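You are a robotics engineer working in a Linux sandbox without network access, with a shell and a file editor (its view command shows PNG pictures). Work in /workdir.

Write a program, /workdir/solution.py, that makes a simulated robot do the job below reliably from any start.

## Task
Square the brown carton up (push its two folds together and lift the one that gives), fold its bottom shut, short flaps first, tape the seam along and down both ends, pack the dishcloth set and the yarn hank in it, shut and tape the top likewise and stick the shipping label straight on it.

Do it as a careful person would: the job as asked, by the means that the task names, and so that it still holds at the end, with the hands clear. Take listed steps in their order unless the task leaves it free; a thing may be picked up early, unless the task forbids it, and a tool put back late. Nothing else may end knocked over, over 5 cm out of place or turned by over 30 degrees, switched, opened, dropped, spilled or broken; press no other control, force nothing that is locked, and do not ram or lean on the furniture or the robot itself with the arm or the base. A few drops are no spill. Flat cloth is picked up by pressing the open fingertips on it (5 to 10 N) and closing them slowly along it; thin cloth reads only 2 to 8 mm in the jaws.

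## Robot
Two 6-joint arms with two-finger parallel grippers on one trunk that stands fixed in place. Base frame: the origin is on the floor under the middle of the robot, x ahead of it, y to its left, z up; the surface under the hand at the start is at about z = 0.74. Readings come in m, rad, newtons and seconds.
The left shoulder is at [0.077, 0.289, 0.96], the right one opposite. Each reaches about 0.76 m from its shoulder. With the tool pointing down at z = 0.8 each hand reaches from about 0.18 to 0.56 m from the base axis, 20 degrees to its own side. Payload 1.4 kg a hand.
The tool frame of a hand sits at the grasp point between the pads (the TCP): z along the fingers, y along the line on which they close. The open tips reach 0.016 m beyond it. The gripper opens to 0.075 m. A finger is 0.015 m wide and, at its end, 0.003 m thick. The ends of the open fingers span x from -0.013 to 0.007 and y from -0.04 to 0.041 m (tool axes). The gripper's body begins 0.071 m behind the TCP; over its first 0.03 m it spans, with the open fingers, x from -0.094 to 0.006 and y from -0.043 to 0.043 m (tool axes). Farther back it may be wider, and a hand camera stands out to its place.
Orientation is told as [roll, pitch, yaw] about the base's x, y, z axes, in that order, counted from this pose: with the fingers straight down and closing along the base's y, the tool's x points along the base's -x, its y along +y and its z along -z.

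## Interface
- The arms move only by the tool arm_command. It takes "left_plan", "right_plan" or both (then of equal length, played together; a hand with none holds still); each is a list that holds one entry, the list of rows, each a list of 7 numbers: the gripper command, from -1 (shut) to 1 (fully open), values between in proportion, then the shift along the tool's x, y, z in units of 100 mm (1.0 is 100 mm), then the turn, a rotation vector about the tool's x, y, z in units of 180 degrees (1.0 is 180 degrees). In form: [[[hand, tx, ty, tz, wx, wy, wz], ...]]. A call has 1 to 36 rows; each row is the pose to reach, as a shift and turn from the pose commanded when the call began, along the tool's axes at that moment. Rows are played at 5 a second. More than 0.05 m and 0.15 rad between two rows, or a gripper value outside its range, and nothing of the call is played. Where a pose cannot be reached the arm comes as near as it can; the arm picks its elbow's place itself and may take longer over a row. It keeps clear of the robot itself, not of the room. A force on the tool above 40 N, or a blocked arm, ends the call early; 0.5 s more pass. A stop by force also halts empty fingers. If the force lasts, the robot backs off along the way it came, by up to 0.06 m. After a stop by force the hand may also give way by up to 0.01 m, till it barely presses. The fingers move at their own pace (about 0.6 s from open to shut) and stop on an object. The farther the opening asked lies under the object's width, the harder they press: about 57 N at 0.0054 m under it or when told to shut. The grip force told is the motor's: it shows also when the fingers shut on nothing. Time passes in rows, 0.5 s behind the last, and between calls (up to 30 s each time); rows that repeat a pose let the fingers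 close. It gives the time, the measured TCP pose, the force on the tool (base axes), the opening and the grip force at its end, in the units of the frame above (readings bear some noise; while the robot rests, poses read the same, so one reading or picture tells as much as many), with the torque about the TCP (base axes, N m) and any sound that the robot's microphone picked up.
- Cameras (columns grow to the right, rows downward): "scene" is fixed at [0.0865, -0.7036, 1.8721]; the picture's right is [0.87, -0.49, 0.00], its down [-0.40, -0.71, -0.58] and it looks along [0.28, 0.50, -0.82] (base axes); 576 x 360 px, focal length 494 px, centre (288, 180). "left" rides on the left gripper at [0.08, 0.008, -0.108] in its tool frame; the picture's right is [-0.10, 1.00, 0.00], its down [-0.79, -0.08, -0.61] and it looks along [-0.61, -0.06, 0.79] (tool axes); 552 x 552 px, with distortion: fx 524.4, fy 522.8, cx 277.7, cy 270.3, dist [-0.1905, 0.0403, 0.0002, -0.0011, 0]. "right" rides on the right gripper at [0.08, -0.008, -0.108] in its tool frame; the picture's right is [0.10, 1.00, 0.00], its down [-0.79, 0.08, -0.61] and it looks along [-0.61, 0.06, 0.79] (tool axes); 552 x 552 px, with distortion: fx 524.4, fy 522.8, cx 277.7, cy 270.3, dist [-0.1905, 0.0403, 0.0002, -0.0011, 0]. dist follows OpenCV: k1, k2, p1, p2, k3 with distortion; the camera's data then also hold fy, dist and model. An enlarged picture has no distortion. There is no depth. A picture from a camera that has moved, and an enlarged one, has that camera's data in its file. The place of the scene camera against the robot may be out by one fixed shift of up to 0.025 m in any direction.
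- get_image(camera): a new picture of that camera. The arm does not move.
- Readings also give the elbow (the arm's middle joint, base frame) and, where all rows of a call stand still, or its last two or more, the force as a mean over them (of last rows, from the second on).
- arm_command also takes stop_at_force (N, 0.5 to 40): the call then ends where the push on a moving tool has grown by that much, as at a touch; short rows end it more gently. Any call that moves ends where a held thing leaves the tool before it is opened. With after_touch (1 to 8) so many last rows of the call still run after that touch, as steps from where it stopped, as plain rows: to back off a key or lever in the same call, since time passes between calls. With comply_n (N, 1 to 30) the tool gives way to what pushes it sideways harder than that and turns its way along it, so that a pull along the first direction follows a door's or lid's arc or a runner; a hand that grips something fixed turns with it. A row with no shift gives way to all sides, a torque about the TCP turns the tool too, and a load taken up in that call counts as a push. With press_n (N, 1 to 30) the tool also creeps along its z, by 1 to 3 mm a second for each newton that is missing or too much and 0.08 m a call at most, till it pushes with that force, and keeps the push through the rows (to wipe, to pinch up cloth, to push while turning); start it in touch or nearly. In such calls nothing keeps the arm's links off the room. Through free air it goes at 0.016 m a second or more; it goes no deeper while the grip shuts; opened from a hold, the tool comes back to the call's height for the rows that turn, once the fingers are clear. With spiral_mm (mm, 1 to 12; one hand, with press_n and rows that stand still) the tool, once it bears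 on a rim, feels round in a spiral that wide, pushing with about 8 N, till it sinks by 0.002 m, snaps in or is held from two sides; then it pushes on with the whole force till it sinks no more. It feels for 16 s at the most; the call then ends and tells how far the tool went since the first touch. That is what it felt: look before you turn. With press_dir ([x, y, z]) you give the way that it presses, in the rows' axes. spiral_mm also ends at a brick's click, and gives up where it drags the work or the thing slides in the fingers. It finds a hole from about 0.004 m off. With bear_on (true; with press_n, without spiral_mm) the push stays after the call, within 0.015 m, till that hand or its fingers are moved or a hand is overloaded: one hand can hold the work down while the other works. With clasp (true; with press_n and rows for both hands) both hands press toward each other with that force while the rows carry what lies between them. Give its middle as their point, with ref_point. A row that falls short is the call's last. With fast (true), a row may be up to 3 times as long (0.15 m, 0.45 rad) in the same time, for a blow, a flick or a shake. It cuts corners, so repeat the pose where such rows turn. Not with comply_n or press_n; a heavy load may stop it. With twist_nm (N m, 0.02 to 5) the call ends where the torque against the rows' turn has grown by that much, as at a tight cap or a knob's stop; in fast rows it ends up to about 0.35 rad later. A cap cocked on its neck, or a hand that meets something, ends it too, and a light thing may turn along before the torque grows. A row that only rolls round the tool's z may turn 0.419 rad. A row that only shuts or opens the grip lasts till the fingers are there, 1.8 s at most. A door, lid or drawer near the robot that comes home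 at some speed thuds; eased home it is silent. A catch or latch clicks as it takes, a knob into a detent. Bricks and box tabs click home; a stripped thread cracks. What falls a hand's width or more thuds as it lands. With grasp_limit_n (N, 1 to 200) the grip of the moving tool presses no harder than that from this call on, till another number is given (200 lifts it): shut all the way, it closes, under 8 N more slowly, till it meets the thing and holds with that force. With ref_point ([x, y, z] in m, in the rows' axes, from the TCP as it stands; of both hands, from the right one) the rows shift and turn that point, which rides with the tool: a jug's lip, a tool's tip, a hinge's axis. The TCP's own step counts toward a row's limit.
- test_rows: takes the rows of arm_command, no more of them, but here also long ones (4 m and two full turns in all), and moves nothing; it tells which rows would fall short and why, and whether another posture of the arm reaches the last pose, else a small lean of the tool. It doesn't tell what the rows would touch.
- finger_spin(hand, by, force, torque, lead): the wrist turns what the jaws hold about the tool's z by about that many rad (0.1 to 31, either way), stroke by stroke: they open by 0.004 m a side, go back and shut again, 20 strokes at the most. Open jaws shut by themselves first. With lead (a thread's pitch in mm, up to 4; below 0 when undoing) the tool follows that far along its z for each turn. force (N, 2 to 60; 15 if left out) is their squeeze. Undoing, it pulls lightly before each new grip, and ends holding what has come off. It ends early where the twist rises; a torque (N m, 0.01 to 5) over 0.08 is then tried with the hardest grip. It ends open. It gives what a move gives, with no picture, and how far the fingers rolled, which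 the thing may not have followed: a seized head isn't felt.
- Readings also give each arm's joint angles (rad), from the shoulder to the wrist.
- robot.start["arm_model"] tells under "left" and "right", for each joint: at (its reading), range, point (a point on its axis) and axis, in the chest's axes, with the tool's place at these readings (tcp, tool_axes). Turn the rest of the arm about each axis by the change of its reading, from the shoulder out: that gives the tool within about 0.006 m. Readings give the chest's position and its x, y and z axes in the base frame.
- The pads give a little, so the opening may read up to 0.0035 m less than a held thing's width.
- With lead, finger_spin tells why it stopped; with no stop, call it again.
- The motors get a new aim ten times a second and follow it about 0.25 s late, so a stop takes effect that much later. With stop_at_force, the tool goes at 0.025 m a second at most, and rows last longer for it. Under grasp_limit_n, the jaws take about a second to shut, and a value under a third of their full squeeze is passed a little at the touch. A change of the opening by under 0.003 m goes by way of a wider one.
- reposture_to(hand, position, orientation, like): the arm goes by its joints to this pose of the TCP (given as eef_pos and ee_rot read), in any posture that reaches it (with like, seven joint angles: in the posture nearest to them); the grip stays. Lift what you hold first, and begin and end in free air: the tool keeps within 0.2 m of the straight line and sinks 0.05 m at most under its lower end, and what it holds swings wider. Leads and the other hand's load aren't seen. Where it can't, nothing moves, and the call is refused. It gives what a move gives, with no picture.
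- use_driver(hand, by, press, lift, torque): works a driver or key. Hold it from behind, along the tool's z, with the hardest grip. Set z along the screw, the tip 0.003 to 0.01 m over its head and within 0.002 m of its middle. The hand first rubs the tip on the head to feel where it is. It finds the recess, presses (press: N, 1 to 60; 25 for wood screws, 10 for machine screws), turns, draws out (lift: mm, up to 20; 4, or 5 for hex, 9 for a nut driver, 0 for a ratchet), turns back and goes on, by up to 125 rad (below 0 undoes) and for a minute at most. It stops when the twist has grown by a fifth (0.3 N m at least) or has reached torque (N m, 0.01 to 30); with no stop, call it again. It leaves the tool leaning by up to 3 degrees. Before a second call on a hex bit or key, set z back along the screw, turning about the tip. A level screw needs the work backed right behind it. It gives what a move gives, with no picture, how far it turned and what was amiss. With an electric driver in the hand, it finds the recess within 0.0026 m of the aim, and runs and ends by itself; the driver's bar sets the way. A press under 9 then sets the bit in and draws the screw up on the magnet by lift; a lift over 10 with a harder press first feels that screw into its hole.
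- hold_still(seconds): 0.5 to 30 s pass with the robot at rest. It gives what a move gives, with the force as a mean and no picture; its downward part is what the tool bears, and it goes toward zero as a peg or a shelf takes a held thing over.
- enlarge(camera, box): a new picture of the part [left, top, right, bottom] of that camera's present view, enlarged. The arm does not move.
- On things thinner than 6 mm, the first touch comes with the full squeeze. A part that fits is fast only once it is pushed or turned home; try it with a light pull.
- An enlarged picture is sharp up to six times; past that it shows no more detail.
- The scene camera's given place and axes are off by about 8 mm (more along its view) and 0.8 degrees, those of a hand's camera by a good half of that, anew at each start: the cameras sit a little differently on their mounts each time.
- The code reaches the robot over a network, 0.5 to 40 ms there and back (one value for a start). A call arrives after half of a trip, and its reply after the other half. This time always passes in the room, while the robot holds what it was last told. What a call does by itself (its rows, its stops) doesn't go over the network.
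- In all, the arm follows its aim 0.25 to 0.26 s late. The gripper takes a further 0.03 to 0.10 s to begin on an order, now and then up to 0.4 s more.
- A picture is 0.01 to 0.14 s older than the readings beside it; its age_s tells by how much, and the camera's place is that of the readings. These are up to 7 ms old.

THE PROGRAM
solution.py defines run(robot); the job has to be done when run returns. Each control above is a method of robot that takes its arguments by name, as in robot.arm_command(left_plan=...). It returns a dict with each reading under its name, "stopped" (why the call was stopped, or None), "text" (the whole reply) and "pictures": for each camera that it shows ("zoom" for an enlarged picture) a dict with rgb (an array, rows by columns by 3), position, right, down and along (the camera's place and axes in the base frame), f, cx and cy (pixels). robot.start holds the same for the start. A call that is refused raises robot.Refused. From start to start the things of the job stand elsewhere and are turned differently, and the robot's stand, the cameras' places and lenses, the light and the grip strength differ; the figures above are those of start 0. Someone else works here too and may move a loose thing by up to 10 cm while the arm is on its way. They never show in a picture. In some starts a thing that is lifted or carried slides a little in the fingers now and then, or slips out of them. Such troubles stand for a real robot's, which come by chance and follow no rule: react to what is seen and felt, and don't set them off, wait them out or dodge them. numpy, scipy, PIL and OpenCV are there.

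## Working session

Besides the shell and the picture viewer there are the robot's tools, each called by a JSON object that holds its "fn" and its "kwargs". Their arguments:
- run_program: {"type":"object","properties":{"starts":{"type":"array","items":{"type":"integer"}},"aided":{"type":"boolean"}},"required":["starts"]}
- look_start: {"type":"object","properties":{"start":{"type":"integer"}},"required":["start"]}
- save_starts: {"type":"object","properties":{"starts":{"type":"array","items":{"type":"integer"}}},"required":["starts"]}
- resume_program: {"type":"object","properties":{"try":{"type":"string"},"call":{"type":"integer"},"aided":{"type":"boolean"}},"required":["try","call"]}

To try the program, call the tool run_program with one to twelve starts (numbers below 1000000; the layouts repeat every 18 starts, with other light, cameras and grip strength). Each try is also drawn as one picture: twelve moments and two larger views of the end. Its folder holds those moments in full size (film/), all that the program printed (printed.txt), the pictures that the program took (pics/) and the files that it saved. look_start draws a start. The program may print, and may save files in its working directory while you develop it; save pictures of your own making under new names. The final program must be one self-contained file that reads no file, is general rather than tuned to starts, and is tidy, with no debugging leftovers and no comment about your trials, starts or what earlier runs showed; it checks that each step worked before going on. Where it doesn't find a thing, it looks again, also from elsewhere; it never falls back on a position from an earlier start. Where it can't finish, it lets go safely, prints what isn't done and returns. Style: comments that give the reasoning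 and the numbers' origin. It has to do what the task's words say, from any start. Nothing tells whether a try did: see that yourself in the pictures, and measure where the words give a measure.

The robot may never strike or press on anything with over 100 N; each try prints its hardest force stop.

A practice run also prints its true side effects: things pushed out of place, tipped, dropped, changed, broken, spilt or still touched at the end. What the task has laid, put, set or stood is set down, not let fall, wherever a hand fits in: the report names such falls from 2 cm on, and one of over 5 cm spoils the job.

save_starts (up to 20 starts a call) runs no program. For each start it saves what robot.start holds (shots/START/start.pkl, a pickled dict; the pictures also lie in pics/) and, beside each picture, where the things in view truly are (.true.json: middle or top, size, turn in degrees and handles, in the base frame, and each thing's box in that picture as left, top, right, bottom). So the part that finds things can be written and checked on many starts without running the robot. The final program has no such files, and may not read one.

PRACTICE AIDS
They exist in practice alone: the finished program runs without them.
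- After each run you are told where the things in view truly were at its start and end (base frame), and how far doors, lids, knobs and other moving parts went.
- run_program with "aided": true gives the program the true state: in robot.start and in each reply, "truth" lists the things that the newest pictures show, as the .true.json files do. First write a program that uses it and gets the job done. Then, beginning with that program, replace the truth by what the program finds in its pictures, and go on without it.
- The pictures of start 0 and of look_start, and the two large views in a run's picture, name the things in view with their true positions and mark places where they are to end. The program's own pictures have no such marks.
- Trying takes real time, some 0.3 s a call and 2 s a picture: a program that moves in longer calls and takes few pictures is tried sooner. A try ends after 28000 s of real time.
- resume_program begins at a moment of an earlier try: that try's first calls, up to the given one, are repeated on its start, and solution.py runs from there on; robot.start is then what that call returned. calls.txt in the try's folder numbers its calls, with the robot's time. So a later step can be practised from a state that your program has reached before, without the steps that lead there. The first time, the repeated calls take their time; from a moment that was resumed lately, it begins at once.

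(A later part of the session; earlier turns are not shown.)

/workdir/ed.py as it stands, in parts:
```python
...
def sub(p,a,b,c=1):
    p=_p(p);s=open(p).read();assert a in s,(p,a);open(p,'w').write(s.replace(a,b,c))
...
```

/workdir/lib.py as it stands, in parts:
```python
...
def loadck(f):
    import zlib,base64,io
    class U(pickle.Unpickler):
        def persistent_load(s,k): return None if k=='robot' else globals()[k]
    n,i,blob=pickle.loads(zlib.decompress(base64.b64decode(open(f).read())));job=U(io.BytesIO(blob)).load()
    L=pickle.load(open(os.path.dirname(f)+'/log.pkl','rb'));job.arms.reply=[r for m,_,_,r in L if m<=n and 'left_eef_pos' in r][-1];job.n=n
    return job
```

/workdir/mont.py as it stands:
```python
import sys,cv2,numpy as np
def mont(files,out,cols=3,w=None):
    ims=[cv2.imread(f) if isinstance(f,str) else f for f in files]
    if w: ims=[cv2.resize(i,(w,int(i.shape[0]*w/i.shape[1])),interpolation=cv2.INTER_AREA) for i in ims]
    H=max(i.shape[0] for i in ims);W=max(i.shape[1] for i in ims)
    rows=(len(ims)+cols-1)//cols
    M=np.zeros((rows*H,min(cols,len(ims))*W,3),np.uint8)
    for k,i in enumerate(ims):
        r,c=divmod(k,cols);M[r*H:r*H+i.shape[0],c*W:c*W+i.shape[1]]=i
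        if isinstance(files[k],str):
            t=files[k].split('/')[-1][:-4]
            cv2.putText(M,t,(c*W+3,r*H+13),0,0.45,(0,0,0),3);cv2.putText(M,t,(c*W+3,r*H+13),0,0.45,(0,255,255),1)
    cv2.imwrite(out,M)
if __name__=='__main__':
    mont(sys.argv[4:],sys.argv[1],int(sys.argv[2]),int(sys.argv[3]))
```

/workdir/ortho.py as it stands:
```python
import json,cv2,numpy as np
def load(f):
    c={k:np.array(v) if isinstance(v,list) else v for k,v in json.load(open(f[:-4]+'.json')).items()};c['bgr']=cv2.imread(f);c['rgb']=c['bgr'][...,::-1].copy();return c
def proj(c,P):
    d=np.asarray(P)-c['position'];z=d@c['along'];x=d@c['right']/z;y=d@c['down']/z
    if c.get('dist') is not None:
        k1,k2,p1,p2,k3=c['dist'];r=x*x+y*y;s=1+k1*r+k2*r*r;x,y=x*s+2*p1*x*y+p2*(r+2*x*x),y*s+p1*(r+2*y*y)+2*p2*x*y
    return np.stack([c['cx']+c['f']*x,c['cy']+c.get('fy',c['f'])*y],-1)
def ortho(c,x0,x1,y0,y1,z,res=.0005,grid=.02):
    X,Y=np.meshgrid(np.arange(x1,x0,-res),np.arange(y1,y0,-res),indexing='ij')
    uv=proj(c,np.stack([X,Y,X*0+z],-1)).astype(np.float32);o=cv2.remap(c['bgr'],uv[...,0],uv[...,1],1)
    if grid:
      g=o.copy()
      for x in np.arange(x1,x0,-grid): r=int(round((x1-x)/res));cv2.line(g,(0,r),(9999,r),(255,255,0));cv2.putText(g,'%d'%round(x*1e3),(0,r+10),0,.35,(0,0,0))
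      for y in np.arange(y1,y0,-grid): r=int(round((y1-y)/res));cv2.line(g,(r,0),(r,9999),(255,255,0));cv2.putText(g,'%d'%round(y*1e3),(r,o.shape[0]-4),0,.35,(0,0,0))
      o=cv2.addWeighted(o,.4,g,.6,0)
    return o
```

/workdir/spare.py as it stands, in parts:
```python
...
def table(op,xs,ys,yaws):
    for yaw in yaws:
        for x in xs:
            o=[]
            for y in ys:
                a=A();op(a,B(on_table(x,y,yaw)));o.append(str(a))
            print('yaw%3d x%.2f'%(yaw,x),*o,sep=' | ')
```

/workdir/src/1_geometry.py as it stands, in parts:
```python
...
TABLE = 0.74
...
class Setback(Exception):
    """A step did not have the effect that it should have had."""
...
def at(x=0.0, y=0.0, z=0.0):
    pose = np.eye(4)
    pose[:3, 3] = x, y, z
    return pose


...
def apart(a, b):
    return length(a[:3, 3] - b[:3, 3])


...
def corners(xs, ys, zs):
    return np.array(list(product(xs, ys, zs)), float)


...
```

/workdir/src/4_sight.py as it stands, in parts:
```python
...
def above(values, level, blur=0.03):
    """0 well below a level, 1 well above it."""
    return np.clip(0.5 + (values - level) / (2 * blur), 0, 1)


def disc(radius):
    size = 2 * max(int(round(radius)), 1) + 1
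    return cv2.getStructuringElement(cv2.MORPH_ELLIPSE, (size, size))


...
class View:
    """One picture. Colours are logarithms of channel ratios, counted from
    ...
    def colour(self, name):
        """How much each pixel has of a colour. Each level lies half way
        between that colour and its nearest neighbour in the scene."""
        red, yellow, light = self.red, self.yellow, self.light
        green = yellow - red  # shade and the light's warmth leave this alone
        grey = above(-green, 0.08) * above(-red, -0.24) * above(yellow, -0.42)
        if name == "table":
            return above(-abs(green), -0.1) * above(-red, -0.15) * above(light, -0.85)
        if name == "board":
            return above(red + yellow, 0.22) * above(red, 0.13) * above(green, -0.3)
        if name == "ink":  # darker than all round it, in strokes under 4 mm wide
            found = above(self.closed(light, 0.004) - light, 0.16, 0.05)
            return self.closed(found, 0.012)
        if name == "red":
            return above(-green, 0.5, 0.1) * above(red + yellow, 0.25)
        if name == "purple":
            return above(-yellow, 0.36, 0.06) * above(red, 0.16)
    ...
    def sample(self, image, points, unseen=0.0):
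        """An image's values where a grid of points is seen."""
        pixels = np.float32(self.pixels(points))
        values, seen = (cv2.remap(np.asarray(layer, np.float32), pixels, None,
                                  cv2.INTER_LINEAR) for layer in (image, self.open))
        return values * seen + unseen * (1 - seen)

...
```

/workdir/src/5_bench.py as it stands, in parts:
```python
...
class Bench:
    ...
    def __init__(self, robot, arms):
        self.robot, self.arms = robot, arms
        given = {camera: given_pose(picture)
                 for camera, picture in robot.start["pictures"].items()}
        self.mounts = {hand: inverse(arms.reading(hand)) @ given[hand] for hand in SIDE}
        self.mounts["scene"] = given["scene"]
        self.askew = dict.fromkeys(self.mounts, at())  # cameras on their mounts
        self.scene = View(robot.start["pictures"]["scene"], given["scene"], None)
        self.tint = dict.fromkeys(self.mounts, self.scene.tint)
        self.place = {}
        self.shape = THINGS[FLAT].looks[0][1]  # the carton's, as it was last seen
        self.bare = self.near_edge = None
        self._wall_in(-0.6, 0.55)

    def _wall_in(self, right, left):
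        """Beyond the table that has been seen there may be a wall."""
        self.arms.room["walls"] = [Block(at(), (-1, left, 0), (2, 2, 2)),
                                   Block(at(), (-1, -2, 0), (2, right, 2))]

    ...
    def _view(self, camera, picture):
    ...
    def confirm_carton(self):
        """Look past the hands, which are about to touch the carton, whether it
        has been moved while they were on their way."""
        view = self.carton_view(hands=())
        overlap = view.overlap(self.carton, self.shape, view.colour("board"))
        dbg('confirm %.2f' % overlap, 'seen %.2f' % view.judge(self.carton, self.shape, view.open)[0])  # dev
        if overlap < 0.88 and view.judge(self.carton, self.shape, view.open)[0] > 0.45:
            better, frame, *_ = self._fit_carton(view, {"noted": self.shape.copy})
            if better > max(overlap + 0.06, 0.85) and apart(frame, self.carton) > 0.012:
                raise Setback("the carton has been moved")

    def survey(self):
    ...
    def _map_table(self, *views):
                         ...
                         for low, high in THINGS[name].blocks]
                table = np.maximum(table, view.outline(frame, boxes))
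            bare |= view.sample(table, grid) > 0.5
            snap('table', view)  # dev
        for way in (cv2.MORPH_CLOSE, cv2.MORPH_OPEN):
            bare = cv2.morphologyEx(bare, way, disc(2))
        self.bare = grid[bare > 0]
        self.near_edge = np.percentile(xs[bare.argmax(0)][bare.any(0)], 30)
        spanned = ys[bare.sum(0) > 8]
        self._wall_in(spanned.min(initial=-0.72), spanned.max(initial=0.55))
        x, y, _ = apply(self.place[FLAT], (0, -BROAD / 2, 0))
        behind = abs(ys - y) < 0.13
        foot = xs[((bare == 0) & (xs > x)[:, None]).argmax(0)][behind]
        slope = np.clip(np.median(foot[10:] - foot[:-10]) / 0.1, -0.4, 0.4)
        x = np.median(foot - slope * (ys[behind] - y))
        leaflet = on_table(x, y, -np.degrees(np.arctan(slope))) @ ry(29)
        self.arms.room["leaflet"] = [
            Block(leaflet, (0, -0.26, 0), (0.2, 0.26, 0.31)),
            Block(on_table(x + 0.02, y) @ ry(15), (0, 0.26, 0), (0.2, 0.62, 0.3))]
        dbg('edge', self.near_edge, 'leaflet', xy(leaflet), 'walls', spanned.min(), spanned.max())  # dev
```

View /workdir/v/a.png

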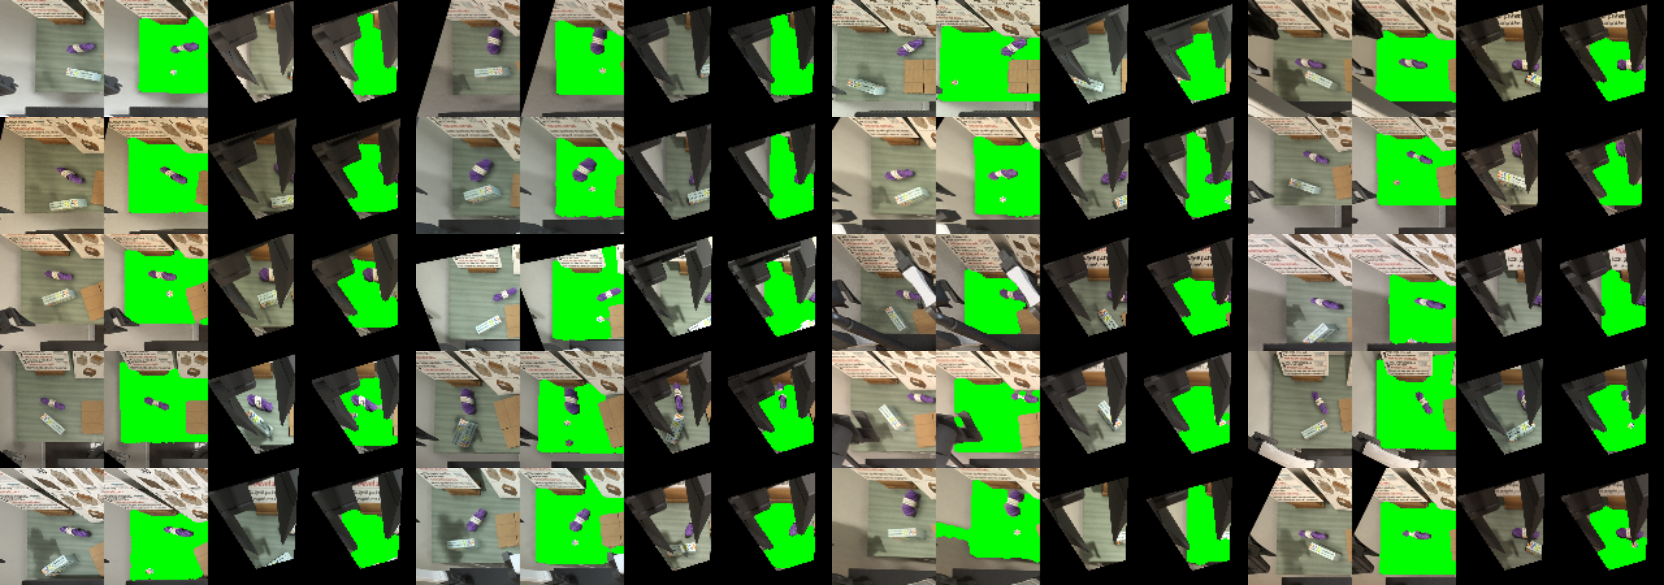

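```bash
cd /workdir && cat > t_w2.py <<'E'
from lib import *
xs, ys = np.arange(0.1, 1.0, 0.01), np.arange(-0.9, 0.9, 0.01)
grid = corners(xs, ys, (TABLE,)).reshape(len(xs), len(ys), 3)
for d in sorted(glob.glob('runs/07[03]_start*')):
    job=loadck(d+'/ck1');b=job.bench
    f=sorted(glob.glob(d+'/pics/*_scene.png'))[2]
    p=load(f);v=View(p,b.mounts['scene'],None)
    bare=np.uint8(v.sample(v.colour('table'),grid)>0.5)
    g=v.sample(v.yellow-v.red,grid,-9);r=v.sample(v.red,grid,-9);l=v.sample(v.light,grid,-9)
    t=(xs[:,None]>0.3)&(xs[:,None]<0.6)&(ys>0.3)&(ys<0.55)&(bare>0)
    w=(xs[:,None]>0.25)&(xs[:,None]<0.6)&(ys>0.8)&(g>-5)&(l>-0.85)
    print(d[5:],'table g',np.percentile(g[t],(1,10,50,99)),'r',np.percentile(r[t],(50,99)),'| wall g',np.percentile(g[w],(50,90,99)) if w.any() else '', 'r',np.percentile(r[w],(1,10,50)) if w.any() else '')
E
python3 t_w2.py; grep -n "def look" -A22 src/5_bench.py; grep -n 'colour("table")' src/*.py
```

```text
070_start36 table g [-0.077 -0.007  0.014  0.043] r [0.011 0.037] | wall g [-0.155 -0.145 -0.141] r [0.024 0.033 0.081]
070_start37 table g [-0.078 -0.043  0.003  0.044] r [-0.     0.039] | wall g [-0.165 -0.141 -0.125] r [-0.104  0.088  0.1  ]
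070_start41 table g [-0.047 -0.015  0.008  0.061] r [0.    0.093] | wall g [-0.022  0.017  0.034] r [-0.01  -0.002  0.018]
070_start42 table g [-0.099 -0.066  0.     0.045] r [0.001 0.063] | wall g [-0.158 -0.151 -0.136] r [0.06  0.069 0.089]
070_start43 table g [-0.093 -0.045  0.003  0.039] r [0.008 0.074] | wall g [-0.174 -0.159 -0.146] r [0.002 0.058 0.073]
070_start44 table g [-0.09  -0.065 -0.004  0.059] r [-0.002  0.089] | wall g [-0.164 -0.158 -0.155] r [0.04  0.078 0.083]
070_start46 table g [-0.094 -0.042  0.006  0.038] r [0.004 0.083] | wall g [-0.145 -0.136 -0.131] r [0.057 0.071 0.074]
070_start49 table g [-0.076 -0.045  0.015  0.055] r [-0.003  0.026] | wall g [-0.168 -0.155 -0.15 ] r [0.047 0.064 0.07 ]
070_start51 table g [-0.082 -0.057  0.001  0.034] r [-0.     0.025] | wall g [-0.181 -0.175 -0.171] r [0.005 0.042 0.06 ]
070_start52 table g [-0.034 -0.008  0.009  0.037] r [0.002 0.017] | wall g [-0.131 -0.121 -0.097] r [0.082 0.086 0.09 ]
073_start38 table g [-0.089 -0.027  0.009  0.048] r [0.007 0.067] | wall g [-0.193 -0.168 -0.158] r [-0.037 -0.003  0.083]
073_start39 table g [-0.075 -0.023 -0.008  0.022] r [0.01  0.038] | wall g [-0.126 -0.114 -0.11 ] r [0.092 0.099 0.113]
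073_start40 table g [-0.078 -0.046 -0.01   0.028] r [0.    0.022] | wall g [-0.148 -0.139 -0.133] r [0.079 0.082 0.087]
073_start45 table g [-0.07  -0.025  0.006  0.035] r [-0.006  0.047] | wall g [-0.168 -0.163 -0.16 ] r [0.084 0.085 0.088]
073_start47 table g [-0.09  -0.059  0.008  0.047] r [-0.005  0.028] | wall g [-0.2   -0.144 -0.141] r [0.035 0.04  0.049]
073_start48 table g [-0.081 -0.052  0.003  0.031] r [-0.003  0.049] | wall g [-0.165 -0.161 -0.157] r [0.067 0.069 0.071]
073_start50 table g [-0.066 -0.015  0.01   0.033] r [0.    0.032] | wall g [-0.146 -0.142 -0.136] r [0.098 0.099 0.102]
073_start53 table g [-0.074 -0.02   0.002  0.04 ] r [-0.006  0.045] | wall g [-0.145 -0.14  -0.117] r [0.093 0.096 0.1  ]
073_start55 table g [-0.096 -0.056  0.003  0.06 ] r [-0.002  0.076] | wall g [-0.115 -0.089 -0.08 ] r [0.088 0.097 0.113]
073_start60 table g [-0.095 -0.044  0.006  0.041] r [0.001 0.059] | wall g [-0.156 -0.146 -0.14 ] r [0.093 0.097 0.103]
113:    def look(self, camera):
114-        picture = self.robot.get_image(camera=camera)["pictures"][camera]
115-        return self._view(camera, picture)
116-
117-    def zoom(self, point, span):
118-        """The scene camera's picture of a span round a point, with the robot
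119-        marked as hiding what is behind it."""
120-        rows, columns = self.scene.size
121-        full = np.array([columns, rows]) / 2
122-        half = full * min(span * self.scene.scale(point) / rows, 1)
123-        middle = np.clip(self.scene.pixels(point), half, 2 * full - half)
124-        box = np.r_[middle - half, middle + half].astype(int).tolist()
125-        picture = self.robot.enlarge(camera="scene", box=box)["pictures"]["zoom"]
126-        view = self._view("scene", picture)
127-        view.open -= view.outline(at(-0.015), [BEAM.points(2)])
128-        for hand in SIDE:
129-            view.hide(self.arms.bulk(hand))
130-        return view
131-
132-    def hidden(self, balls, points):
133-        """The share of some points that balls hide from the scene camera."""
134-        rays = points - self.scene.origin
135-        rays /= length(rays)[:, None]
src/5_bench.py:340:            table = view.colour("table") + view.colour("purple")  # the yarn may hide its foot
```

```bash
cd /workdir && cat > t_w3.py <<'E'
from lib import *
xs, ys = np.arange(0.1, 1.0, 0.01), np.arange(-0.9, 0.9, 0.01)
grid = corners(xs, ys, (TABLE,)).reshape(len(xs), len(ys), 3)
ims=[]
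for d in sorted(glob.glob('runs/0[67][0-9]_start*')):
    if not os.path.exists(d+'/ck1'): continue
    try: job=loadck(d+'/ck1');b=job.bench
    except Exception as e: continue
    fs=sorted(glob.glob(d+'/pics/*_scene.png'))
    if len(fs)<3: continue
    p=load(fs[2]);v=b._view('scene',p);v.bgr=p['bgr']
    out=[];B=[]
    for extra in(1,above(v.yellow-2*v.red,-0.14)):
        bare=np.uint8(v.sample(v.colour('table')*extra+v.colour('purple'),grid)>0.5)
        for way in (cv2.MORPH_CLOSE, cv2.MORPH_OPEN): bare=cv2.morphologyEx(bare,way,disc(2))
        B.append(bare)
        for n in(8,15): out+=[ys[bare.sum(0)>n].min(),ys[bare.sum(0)>n].max()]
    print(d[5:],np.round(out,2),B[0].sum()-B[1].sum())
    im=np.stack([v.sample(v.bgr[...,k],grid) for k in range(3)],-1).astype(np.uint8)
    im[B[0]>B[1]]=(0,0,255);ims.append(im[::-1,::-1])
while len(ims)%7: ims.append(ims[0]*0)
cv2.imwrite('v/a.png',cv2.resize(np.vstack([np.hstack(ims[i:i+7]) for i in range(0,len(ims),7)]),None,fx=1.3,fy=1.3))
E
rm -f v/a.png; python3 t_w3.py
```

```text
062_start1 [-0.79  0.54 -0.79  0.51 -0.79  0.54 -0.78  0.51] 101
062_start2 [-0.43  0.67 -0.38  0.67 -0.43  0.67 -0.38  0.67] 72
062_start3 [-0.79  0.58 -0.78  0.58 -0.78  0.58 -0.77  0.57] 107
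062_start4 [-0.6   0.76 -0.59  0.76 -0.59  0.76 -0.59  0.76] 110
062_start5 [-0.43  0.76 -0.4   0.76 -0.43  0.75 -0.4   0.75] 49
062_start6 [-0.58  0.67 -0.55  0.66 -0.58  0.66 -0.55  0.66] 121
062_start7 [-0.5   0.67 -0.48  0.67 -0.5   0.66 -0.48  0.66] 185
062_start8 [-0.59  0.44 -0.57  0.44 -0.59  0.44 -0.57  0.44] 54
063_start1 [-0.8   0.54 -0.8   0.52 -0.8   0.54 -0.8   0.52] 94
063_start10 [-0.79  0.56 -0.79  0.56 -0.79  0.56 -0.79  0.56] 140
063_start11 [-0.77  0.59 -0.75  0.58 -0.76  0.59 -0.75  0.58] 215
063_start12 [-0.5   0.7  -0.47  0.7  -0.5   0.7  -0.47  0.7 ] 30
063_start13 [-0.52  0.72 -0.5   0.72 -0.52  0.72 -0.5   0.71] 117
063_start14 [-0.4   0.67 -0.33  0.67 -0.4   0.67 -0.33  0.67] 73
063_start15 [-0.41  0.69 -0.39  0.69 -0.41  0.69 -0.39  0.69] 71
063_start16 [-0.44  0.62 -0.42  0.62 -0.44  0.62 -0.42  0.62] 19
063_start17 [-0.38  0.69 -0.36  0.66 -0.38  0.69 -0.36  0.66] 39
063_start9 [-0.5   0.78 -0.48  0.77 -0.5   0.77 -0.48  0.77] 127
064_start19 [-0.57  0.56 -0.54  0.56 -0.57  0.56 -0.54  0.55] 119
064_start20 [-0.69  0.67 -0.69  0.67 -0.69  0.66 -0.69  0.66] 129
064_start21 [-0.78  0.57 -0.78  0.57 -0.78  0.57 -0.78  0.57] 126
064_start22 [-0.59  0.77 -0.59  0.77 -0.59  0.77 -0.59  0.76] 179
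064_start23 [-0.59  0.75 -0.59  0.75 -0.59  0.75 -0.59  0.75] 72
064_start27 [-0.39  0.77 -0.37  0.77 -0.39  0.77 -0.37  0.77] 106
064_start29 [-0.64  0.72 -0.64  0.72 -0.64  0.72 -0.64  0.71] 92
064_start30 [-0.64  0.72 -0.64  0.7  -0.64  0.71 -0.64  0.68] 404
064_start31 [-0.48  0.71 -0.46  0.71 -0.48  0.71 -0.46  0.71] 61
064_start32 [-0.39  0.67 -0.32  0.67 -0.39  0.67 -0.32  0.67] 61
064_start33 [-0.55  0.72 -0.52  0.72 -0.55  0.72 -0.52  0.72] 60
064_start35 [-0.29  0.72 -0.28  0.72 -0.29  0.72 -0.28  0.72] 113
067_start19 [-0.57  0.56 -0.54  0.56 -0.57  0.55 -0.54  0.55] 106
067_start20 [-0.69  0.67 -0.69  0.67 -0.69  0.66 -0.69  0.66] 125
067_start21 [-0.79  0.57 -0.78  0.57 -0.79  0.57 -0.78  0.57] 143
067_start22 [-0.59  0.77 -0.59  0.77 -0.59  0.76 -0.59  0.76] 141
067_start27 [-0.39  0.77 -0.37  0.77 -0.39  0.77 -0.37  0.77] 83
067_start29 [-0.64  0.72 -0.64  0.71 -0.64  0.71 -0.64  0.71] 107
067_start30 [-0.64  0.72 -0.64  0.71 -0.64  0.71 -0.64  0.68] 391
067_start31 [-0.49  0.71 -0.46  0.71 -0.49  0.71 -0.46  0.71] 81
067_start32 [-0.39  0.67 -0.32  0.67 -0.39  0.67 -0.32  0.67] 59
067_start33 [-0.55  0.72 -0.53  0.72 -0.55  0.72 -0.53  0.72] 105
067_start35 [-0.29  0.72 -0.28  0.72 -0.29  0.72 -0.28  0.72] 99
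070_start36 [-0.71  0.58 -0.69  0.57 -0.71  0.57 -0.69  0.57] 89
070_start37 [-0.58  0.56 -0.57  0.56 -0.58  0.56 -0.57  0.56] 86
070_start41 [-0.4   0.76 -0.39  0.76 -0.4   0.76 -0.39  0.76] 180
070_start42 [-0.63  0.66 -0.61  0.66 -0.63  0.66 -0.61  0.66] 88
070_start43 [-0.42  0.67 -0.4   0.67 -0.42  0.67 -0.4   0.67] 77
070_start44 [-0.57  0.57 -0.55  0.57 -0.57  0.57 -0.55  0.57] 102
070_start46 [-0.58  0.56 -0.55  0.56 -0.58  0.56 -0.55  0.56] 130
070_start49 [-0.53  0.71 -0.5   0.71 -0.53  0.71 -0.5   0.71] 76
070_start51 [-0.38  0.7  -0.35  0.7  -0.38  0.7  -0.35  0.7 ] 55
070_start52 [-0.7   0.62 -0.7   0.62 -0.7   0.62 -0.7   0.61] 62
073_start38 [-0.69  0.67 -0.69  0.67 -0.69  0.67 -0.69  0.67] 156
073_start39 [-0.52  0.58 -0.5   0.58 -0.52  0.57 -0.5   0.57] 174
073_start40 [-0.59  0.76 -0.59  0.76 -0.59  0.76 -0.59  0.76] 117
073_start45 [-0.39  0.77 -0.37  0.77 -0.39  0.77 -0.37  0.77] 51
073_start47 [-0.52  0.72 -0.5   0.71 -0.52  0.71 -0.5   0.71] 112
073_start48 [-0.63  0.71 -0.63  0.71 -0.63  0.71 -0.63  0.71] 93
073_start50 [-0.41  0.69 -0.4   0.68 -0.41  0.68 -0.4   0.68] 225
073_start53 [-0.58  0.72 -0.55  0.72 -0.58  0.72 -0.55  0.71] 171
073_start55 [-0.8   0.82 -0.78  0.57 -0.8   0.56 -0.78  0.56] 521
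073_start60 [-0.51  0.67 -0.49  0.67 -0.51  0.66 -0.49  0.66] 81
```

View /workdir/v/a.png

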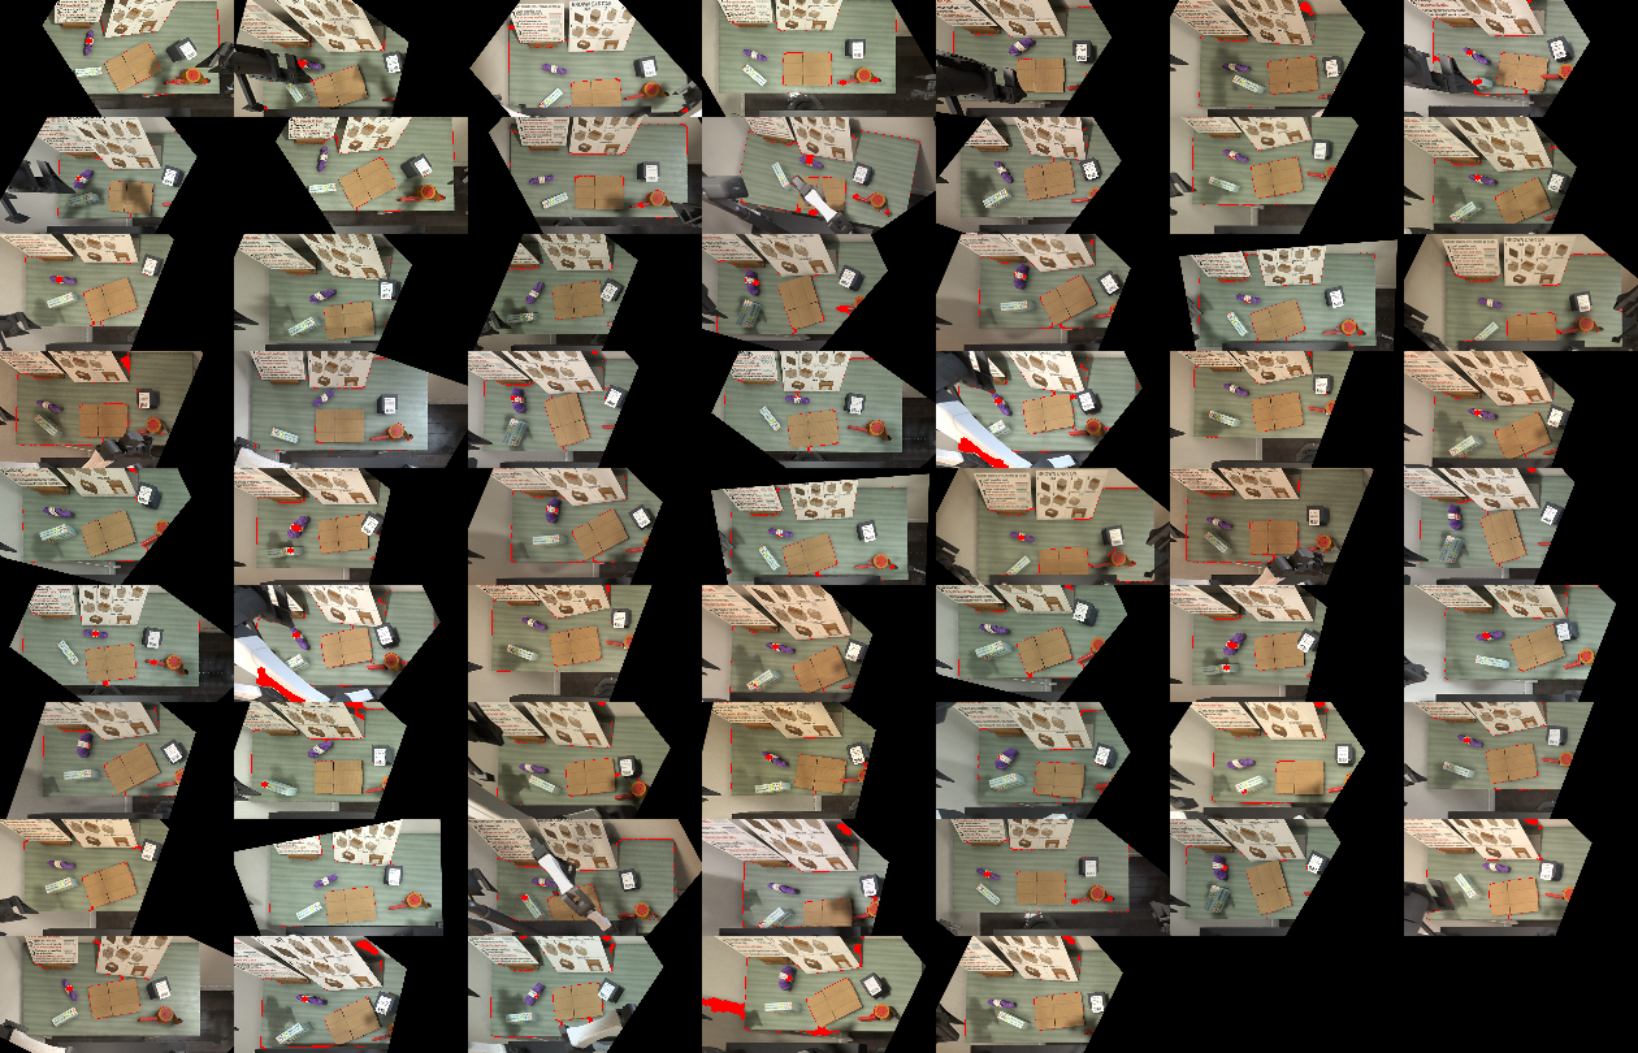

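```bash
cd /workdir && cat ed.py && cat > /tmp/e.py <<'E'
import sys; sys.path.insert(0,'/workdir')
from ed import *
sub(4,'''        if name == "table":
            return above(-abs(green), -0.1) * above(-red, -0.15) * above(light, -0.85)
''','''        if name == "table":  # the walls are less green and more red
            return above(-abs(green), -0.1) * above(green - red, -0.14) * above(light, -0.85)
''')
sub(5,'''        spanned = ys[bare.sum(0) > 8]
        self._wall_in(spanned.min(initial=-0.72), spanned.max(initial=0.55))
''','''        # To the right the picture may end in a wedge of the table.
        depth = bare.sum(0) * 0.01
        self._wall_in(ys[depth > 0.08].min(initial=-0.72), ys[depth > 0.15].max(initial=0.55))
''')
sub(5,"'walls', spanned.min(), spanned.max())","'walls', ys[depth > 0.08].min(), ys[depth > 0.15].max())")
sub(5,'''            if better > max(overlap + 0.06, 0.85) and apart(frame, self.carton) > 0.012:
                raise Setback("the carton has been moved")
''','''            # What the hands hide can mislead: a place where a clear look has
            # not found the carton since is not believed a second time.
            news = min(apart(frame, self.carton), apart(frame, self.suspected)) > 0.012
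            if news and better > max(overlap + 0.06, 0.85):
                self.suspected = frame
                raise Setback("the carton has been moved")
''')
sub(5,'''        self.bare = self.near_edge = None
''','''        self.suspected = at()  # where it last seemed to have been moved
        self.bare = self.near_edge = None
''')
E
python3 /tmp/e.py; for s in 45 47 48 50; do echo "--- $s"; grep -B7 -A2 "SETBACK" runs/073_start$s/out.txt | cut -c1-190 | sed 's/T wall.*//'; done
```

```text
import glob
def _p(p): return glob.glob(f'/workdir/src/{p}_*.py')[0] if isinstance(p,int) else p
def sub(p,a,b,c=1):
    p=_p(p);s=open(p).read();assert a in s,(p,a);open(p,'w').write(s.replace(a,b,c))
def cut(p,a,b,new):
    p=_p(p);s=open(p).read();i=s.index(a);j=s.index(b,i) if b else len(s);open(p,'w').write(s[:i]+new+s[j:])
def add(p,new): open(_p(p),'a').write(new)
--- 45
[135]  choose push_folds_together:1616 r [15.0] spare 0.45 gap 0.028 tape gun 0.0s
[137] confirm 0.98 seen 0.55
[138] table [-0.003  0.113  0.   ] [-0.005 -0.295 -0.001]
[140] sq 2 6 [-0.003  0.111  0.   ] [-0.    -0.263  0.003] 5.5 -5.9  - b
[141] sq 8 14 [-0.003  0.111 -0.   ] [-0.002 -0.263  0.013] 14.4 -12.5  - b
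[142] sq 22 19 [-0.002  0.111 -0.   ] [-0.007 -0.254  0.052] 18.7 -17.2  - b
[143] !! mpt:2207>square_up:2293>push_folds_together:1645>squeeze:1632>_run:415 stopped stopped in row 3 (right hand): the arm was blocked; the commanded pose is now the measured one
[143] SETBACK square_up:2293>push_folds_together:1645>squeeze:1632 stopped in row 3 (right hand): the arm was blocked; the commanded pose is now the measured one 
[150] carton (0.476, 0.123, -3.9) tube [2.895] iou 0.968 
[152] find carton scene (0.475, 0.128, -2.7) 
--
[288] !! attempt:2207>tape:2342>lay:2003>roll:1979>_run:415 heard snap
[288] roll (-0.058, 30, -6, 0) [-0.027  0.121 -0.052] [-0.851  6.564 -3.9  ] [0.055 0.021 0.005]
[289] roll (-0.055, 38, 0, 0) [-0.031  0.146 -0.058] [-1.091 -1.593 -4.   ] [0.055 0.021 0.005]
[293] == STEP 6 putting the gun back t 613.8 cpu 47
[293]  choose put_gun_back:1907 r [-8.0, 0.028] spare 0.56 gap 0.007 carton 0.1s
[294] !! attempt:2207>return_gun:1919>put_gun_back:1909>travel:574>_run:415 stopped stopped in row 29 (right hand): the held thing left the tool; the commanded pose is now the measured one
[294] !! attempt:2207>return_gun:1919>put_gun_back:1909>travel:574>_run:415 heard thud
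[294] SETBACK return_gun:1919>put_gun_back:1909>travel:574 stopped in row 29 (right hand): the held thing left the tool; the commanded pose is now the measured one 
[302] find tape gun scene None None
[302]  choose peer:1122 r [0.0, 0.0, 0.35] spare 0.48 gap 0.044 robot 0.0s
--- 47
[128]  choose push_folds_together:1616 r [15.0] spare 0.65 gap 0.024 tape gun 0.0s
[130] confirm 0.98 seen 0.37
[131] table [-0.001  0.114  0.001] [-0.003 -0.295  0.003]
[133] sq 2 6 [0.001 0.11  0.002] [-0.    -0.258  0.004] 3.8 -4.8  - b
[134] sq 8 14 [0.001 0.11  0.001] [-0.002 -0.259  0.014] 9.0 -10.9  - b
[135] sq 22 19 [0.002 0.11  0.001] [-0.005 -0.25   0.053] 15.1 -16.0  - b
[136] !! mpt:2207>square_up:2293>push_folds_together:1645>squeeze:1632>_run:415 stopped stopped in row 3 (right hand): the arm was blocked (hand on something outside); the commanded pose is 
[136] SETBACK square_up:2293>push_folds_together:1645>squeeze:1632 stopped in row 3 (right hand): the arm was blocked (hand on something outside); the commanded pose is now the measured one 
[143] carton (0.423, 0.102, -1.3) tube [4.158] iou 0.966 
[146] find carton scene (0.424, 0.106, -0.9) 
--- 48
[327] roll (-0.058, 30, -6, 0) [ 0.017  0.127 -0.049] [ 0.757  6.551 -2.1  ] [0.059 0.023 0.005]
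[328] roll (-0.058, 22, -6, 0) [ 0.024  0.13  -0.042] [-2.597  6.333 -3.7  ] [0.059 0.023 0.005]
[329] roll (-0.055, 38, 0, 0) [ 0.01   0.148 -0.056] [ 0.329  0.585 -3.8  ] [0.058 0.023 0.005]
[332]  choose put_gun_back:1907 r [0.0, 0.0] spare 0.72 gap 0.015 carton 0.1s
[334] inhand tape gun 0.0219
[337]  choose _best_way:1366 r [0.167, (0.038, 0.001, -1.2)] spare 0.83 gap 0.023 carton 0.1s
[339] find tape gun hand (0.344, -0.218, -87.1) None
[339] SETBACK check_tape:2350 the tape had a gap, and another strip has been laid 
[345] carton (0.423, -0.012, 56.0) noted [] iou 0.982 
[345]  choose carry:1715 l [30.0, 0.0, -1.0] spare 0.63 gap 0.038 beam 0.7s
--
[379] hold [-0.003  0.075  0.006] 
[379]  choose _best_way:1366 r [0.167, (0.038, 0.001, -1.2)] spare 0.83 gap 0.024 carton 0.1s
[381] find tape gun hand (0.344, -0.218, -87.0) None
[382] reach tape gun [-0.002 -0.002 -0.001]
[383] take tape gun 0.0221 (0.344, -0.218, -87.0) None
[384] inhand tape gun 0.0221
[386] !! 7>check_tape:2348>tape:2342>lay:1974>off_seam:1961>travel:574>_run:415 stopped stopped in row 11 (right hand): the held thing left the tool; the commanded pose is now the measured o
[386] SETBACK check_tape:2348>tape:2342>lay:1974>off_seam:1961>travel:574 stopped in row 11 (right hand): the held thing left the tool; the commanded pose is now the measured one 
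[396] find tape gun scene (0.377, -0.232, -111.6) None
[397] find tape gun scene (0.377, -0.23, -111.3) None
--
[446] reach tape gun [-0.002 -0.001 -0.001]
[447] take tape gun 0.0221 (0.342, -0.216, -85.8) None
[448] inhand tape gun 0.0221
[451] seam 0.019 0.025 0.0269
[453] roll (-0.058, 0, 6, 0) [-0.011 -0.125 -0.062] [ 0.839 -6.43  -4.4  ] [-0.003  0.076  0.005]
[454] roll (0.017, 0, 0, 0) [-0.009 -0.11   0.018] [ 1.899 -2.458 -1.9  ] [-0.003  0.075  0.006]
[455] roll (0.012, 0, 2, -7) [-0.035 -0.104 -0.026] [  2.278 -10.888  -3.5  ] [-0.003  0.075  0.006]
[455] SETBACK check_tape:2348>tape:2342>lay:1992>roll:1985 the roller did not meet the carton where it should 
[459]  choose put_gun_back:1907 r [0.0, 0.0] spare 0.72 gap 0.014 carton 0.1s
[461] inhand tape gun 0.0219
--
[522] !! attempt:2207>check_tape:2348>tape:2342>lay:2003>roll:1979>_run:415 heard snap
[522] roll (-0.058, 30, -6, 0) [ 0.007  0.122 -0.052] [-0.191  6.294 -5.4  ] [0.055 0.025 0.005]
[523] roll (-0.055, 38, 0, 0) [ 0.003  0.147 -0.056] [-1.237 -0.848 -4.4  ] [0.055 0.026 0.005]
[526]  choose put_gun_back:1907 r [0.0, 0.0] spare 0.72 gap 0.014 carton 0.1s
[528] inhand tape gun 0.0219
[531]  choose _best_way:1366 r [0.167, (0.038, 0.001, -1.2)] spare 0.83 gap 0.021 carton 0.1s
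[533] find tape gun hand (0.341, -0.219, -86.0) None
[533] SETBACK check_tape:2350 the tape had a gap, and another strip has been laid 
[539] carton (0.43, -0.017, 55.8) noted [] iou 0.983 
[539]  choose carry:1715 l [35.0, 0.0, -1.0] spare 0.68 gap 0.031 beam 0.7s
--- 50
[441] seam -0.004 0.015 0.3594
[443] !! attempt:2207>tape:2342>lay:1988>roll:1979>_run:415 heard rip
[443] roll (-0.058, 0, 6, 0) [-0.023 -0.124 -0.061] [ 0.723 -7.427 -3.7  ] [-0.003  0.07   0.008]
[444] !! attempt:2207>tape:2342>lay:1990>roll:1979>_run:415 heard rip, snap, rip
[444] roll (0.017, 0, 0, 0) [-0.021 -0.111  0.019] [ 2.171 -2.619 -3.   ] [-0.003  0.069  0.007]
[445] !! attempt:2207>tape:2342>lay:1992>roll:1979>_run:415 heard rip
[445] roll (0.012, 0, 2, -7) [-0.043 -0.112 -0.012] [ 1.06  -9.321 -2.5  ] [-0.003  0.07   0.006]
[445] SETBACK tape:2342>lay:1992>roll:1985 the roller did not meet the carton where it should 
[446] !! attempt:2206>let_go:2216>back_off:440>_run:415 heard rip
[449]  choose put_gun_back:1907 r [0.0, 0.028] spare 0.31 gap 0.015 beam 0.1s
```

```bash
cd /workdir && grep "^\[3[0-3][0-9]\]\|\] tape \[" runs/073_start48/out.txt | cut -c1-170 | sed 's/T wall.*//' | grep -v choose | head -50; echo; grep "^\[2[2-6][0-9]\]" runs/073_start48/out.txt | cut -c1-170 | sed 's/T wall.*//' | grep -v choose | tail -32;  grep -h "\] tape \[" runs/073_start*/out.txt
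```

```text
[289] tape [0.521 0.52  0.513 0.126 0.015 0.794 0.827 0.813 0.801 0.676]
[302] carton (0.423, -0.007, 55.9) noted [] iou 0.984 
[304] confirm 0.93 seen 0.12
[305] hold [0.002 0.076 0.025] 
[306] hold [-0.     0.081  0.01 ] 
[307] hold [-0.     0.079  0.005] 
[309] find tape gun hand (0.334, -0.223, -83.7) None
[310] reach tape gun [-0.002  0.    -0.001]
[311] take tape gun 0.0219 (0.334, -0.223, -83.7) None
[312] inhand tape gun 0.0219
[315] seam 0.019 0.005 0.0649
[317] roll (-0.058, 0, 6, 0) [ 0.01  -0.126 -0.062] [ 0.03  -8.071 -3.5  ] [-0.001  0.078  0.005]
[318] roll (0.017, 0, 0, 0) [ 0.008 -0.099  0.013] [ 2.283 -1.232 -2.7  ] [-0.002  0.077  0.006]
[319] roll (0.012, 0, 2, -7) [ 0.015 -0.025  0.016] [ 0.761 -1.659  4.5  ] [-0.002  0.077  0.006]
[324] roll (0.012, 54, 0, -7) [0.009 0.072 0.016] [-0.956 -1.976  3.8  ] [0.059 0.024 0.005]
[325] roll (-0.02, 54, -2, 0) [ 0.01   0.124 -0.019] [-1.036  1.352 -2.6  ] [0.059 0.023 0.005]
[326] roll (-0.058, 47, -8, -1) [ 0.013  0.125 -0.059] [ 2.114  6.866 -3.9  ] [0.059 0.024 0.005]
[327] roll (-0.058, 30, -6, 0) [ 0.017  0.127 -0.049] [ 0.757  6.551 -2.1  ] [0.059 0.023 0.005]
[328] roll (-0.058, 22, -6, 0) [ 0.024  0.13  -0.042] [-2.597  6.333 -3.7  ] [0.059 0.023 0.005]
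[329] roll (-0.055, 38, 0, 0) [ 0.01   0.148 -0.056] [ 0.329  0.585 -3.8  ] [0.058 0.023 0.005]
[334] inhand tape gun 0.0219
[339] find tape gun hand (0.344, -0.218, -87.1) None
[339] SETBACK check_tape:2350 the tape had a gap, and another strip has been laid 
[361] tape [0.57  0.547 0.484 0.139 0.016 0.815 0.827 0.83  0.8   0.675]
[414] tape [0.562 0.555 0.482 0.104 0.013 0.819 0.83  0.829 0.777 0.677]
[482] tape [0.522 0.538 0.449 0.12  0.015 0.789 0.829 0.809 0.779 0.678]
[554] tape [0.513 0.525 0.457 0.33  0.239 0.801 0.825 0.821 0.788 0.673]
[730] tape [0.651 0.57  0.451 0.364 0.299 0.79  0.794 0.839 0.817 0.674]

[220] carton (0.401, 0.045, 1.2) folded [] iou 0.715 0.843 0.965 
[221] == STEP 5 taping the bottom t 440.8 cpu 36
[222] carton (0.401, 0.044, 1.2) noted [] iou 0.965 
[225] confirm 0.97 seen 0.74
[227] clamp 0.2463 [0.    0.118 0.141] [ 0.008 -0.128  0.13 ]
[233] carton (0.426, -0.017, 55.1) noted [] iou 0.969 
[235] confirm 0.91 seen 0.14
[236] hold [-0.001  0.068  0.036] 
[237] hold [-0.     0.068  0.011] 
[238] hold [-0.002  0.067  0.006] 
[240] find tape gun hand (0.345, -0.217, -86.5) None
[241] reach tape gun [-0.002 -0.    -0.   ]
[242] take tape gun 0.0221 (0.345, -0.217, -86.5) None
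[243] inhand tape gun 0.0221
[246] seam 0.001 0.024 0.5631
[248] roll (-0.058, 0, 6, 0) [-0.025 -0.125 -0.06 ] [-0.055 -6.742 -4.8  ] [-0.002  0.067  0.006]
[249] !! attempt:2207>tape:2342>lay:1990>roll:1979>_run:415 heard rip
[249] roll (0.017, 0, 0, 0) [-0.03  -0.1    0.014] [ 2.469 -2.667 -2.3  ] [-0.003  0.066  0.006]
[250] !! attempt:2207>tape:2342>lay:1992>roll:1979>_run:415 heard rip, rip, rip
[250] roll (0.012, 0, 2, -7) [-0.02  -0.028  0.017] [ 2.451 -3.167  3.7  ] [-0.003  0.066  0.007]
[254] !! attempt:2207>tape:2342>lay:1996>roll:1979>_run:415 heard rip
[255] !! attempt:2207>tape:2342>lay:1996>roll:1979>_run:426>_run:415 heard snap, rip
[255] roll (0.012, 54, 0, -7) [-0.024  0.074  0.017] [-0.723 -1.236  4.5  ] [0.058 0.024 0.005]
[256] !! attempt:2207>tape:2342>lay:1997>roll:1979>_run:415 heard rip
[256] roll (-0.02, 54, -2, 0) [-0.025  0.126 -0.02 ] [-0.44   1.156 -3.3  ] [0.058 0.024 0.005]
[257] !! attempt:2207>tape:2342>lay:1999>roll:1979>_run:415 heard rip
[257] roll (-0.058, 47, -8, -1) [-0.021  0.126 -0.058] [-0.256  7.013 -3.5  ] [0.058 0.023 0.005]
[258] !! attempt:2207>tape:2342>lay:2003>roll:1979>_run:415 heard snap
[258] roll (-0.058, 30, -6, 0) [-0.015  0.13  -0.047] [-0.855  6.474 -4.7  ] [0.058 0.023 0.005]
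[259] roll (-0.055, 38, 0, 0) [-0.028  0.146 -0.058] [-0.336  0.132 -4.2  ] [0.058 0.024 0.005]
[263] == STEP 6 putting the gun back t 550.6 cpu 44
[265] inhand tape gun 0.0219
[286] tape [0.526 0.539 0.706 0.656 0.575 0.698 0.704 0.875 0.823 0.757]
[463] tape [0.561 0.547 0.694 0.678 0.631 0.71  0.681 0.912 0.821 0.747]
[297] tape [0.354 0.394 0.739 0.745 0.7   0.474 0.521 0.975 0.88  0.849]
[287] tape [0.462 0.43  0.652 0.559 0.458 0.716 0.798 0.859 0.856 0.787]
[461] tape [0.569 0.547 0.626 0.543 0.48  0.625 0.626 0.858 0.842 0.775]
[338] tape [0.463 0.416 0.579 0.496 0.425 0.752 0.8   0.859 0.835 0.78 ]
[528] tape [0.596 0.55  0.585 0.491 0.426 0.702 0.77  0.844 0.827 0.767]
[301] tape [0.508 0.469 0.662 0.604 0.554 0.752 0.775 0.882 0.85  0.778]
[492] tape [0.621 0.585 0.699 0.647 0.614 0.704 0.703 0.862 0.837 0.756]
[289] tape [0.521 0.52  0.513 0.126 0.015 0.794 0.827 0.813 0.801 0.676]
[361] tape [0.57  0.547 0.484 0.139 0.016 0.815 0.827 0.83  0.8   0.675]
[414] tape [0.562 0.555 0.482 0.104 0.013 0.819 0.83  0.829 0.777 0.677]
[482] tape [0.522 0.538 0.449 0.12  0.015 0.789 0.829 0.809 0.779 0.678]
[554] tape [0.513 0.525 0.457 0.33  0.239 0.801 0.825 0.821 0.788 0.673]
[730] tape [0.651 0.57  0.451 0.364 0.299 0.79  0.794 0.839 0.817 0.674]
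[309] tape [0.369 0.341 0.804 0.813 0.795 0.537 0.466 0.88  0.863 0.812]
[513] tape [0.367 0.361 0.824 0.814 0.799 0.521 0.515 0.892 0.872 0.811]
[300] tape [0.295 0.283 0.82  0.847 0.829 0.284 0.299 0.884 0.889 0.854]
[476] tape [0.421 0.348 0.82  0.812 0.811 0.343 0.315 0.895 0.896 0.849]
[288] tape [0.4   0.37  0.786 0.806 0.803 0.54  0.464 1.045 0.901 0.853]
[292] tape [0.383 0.411 0.875 0.883 0.838 0.433 0.48  0.913 0.92  0.868]
[471] tape [0.379 0.398 0.855 0.864 0.844 0.577 0.535 0.917 0.895 0.826]
```

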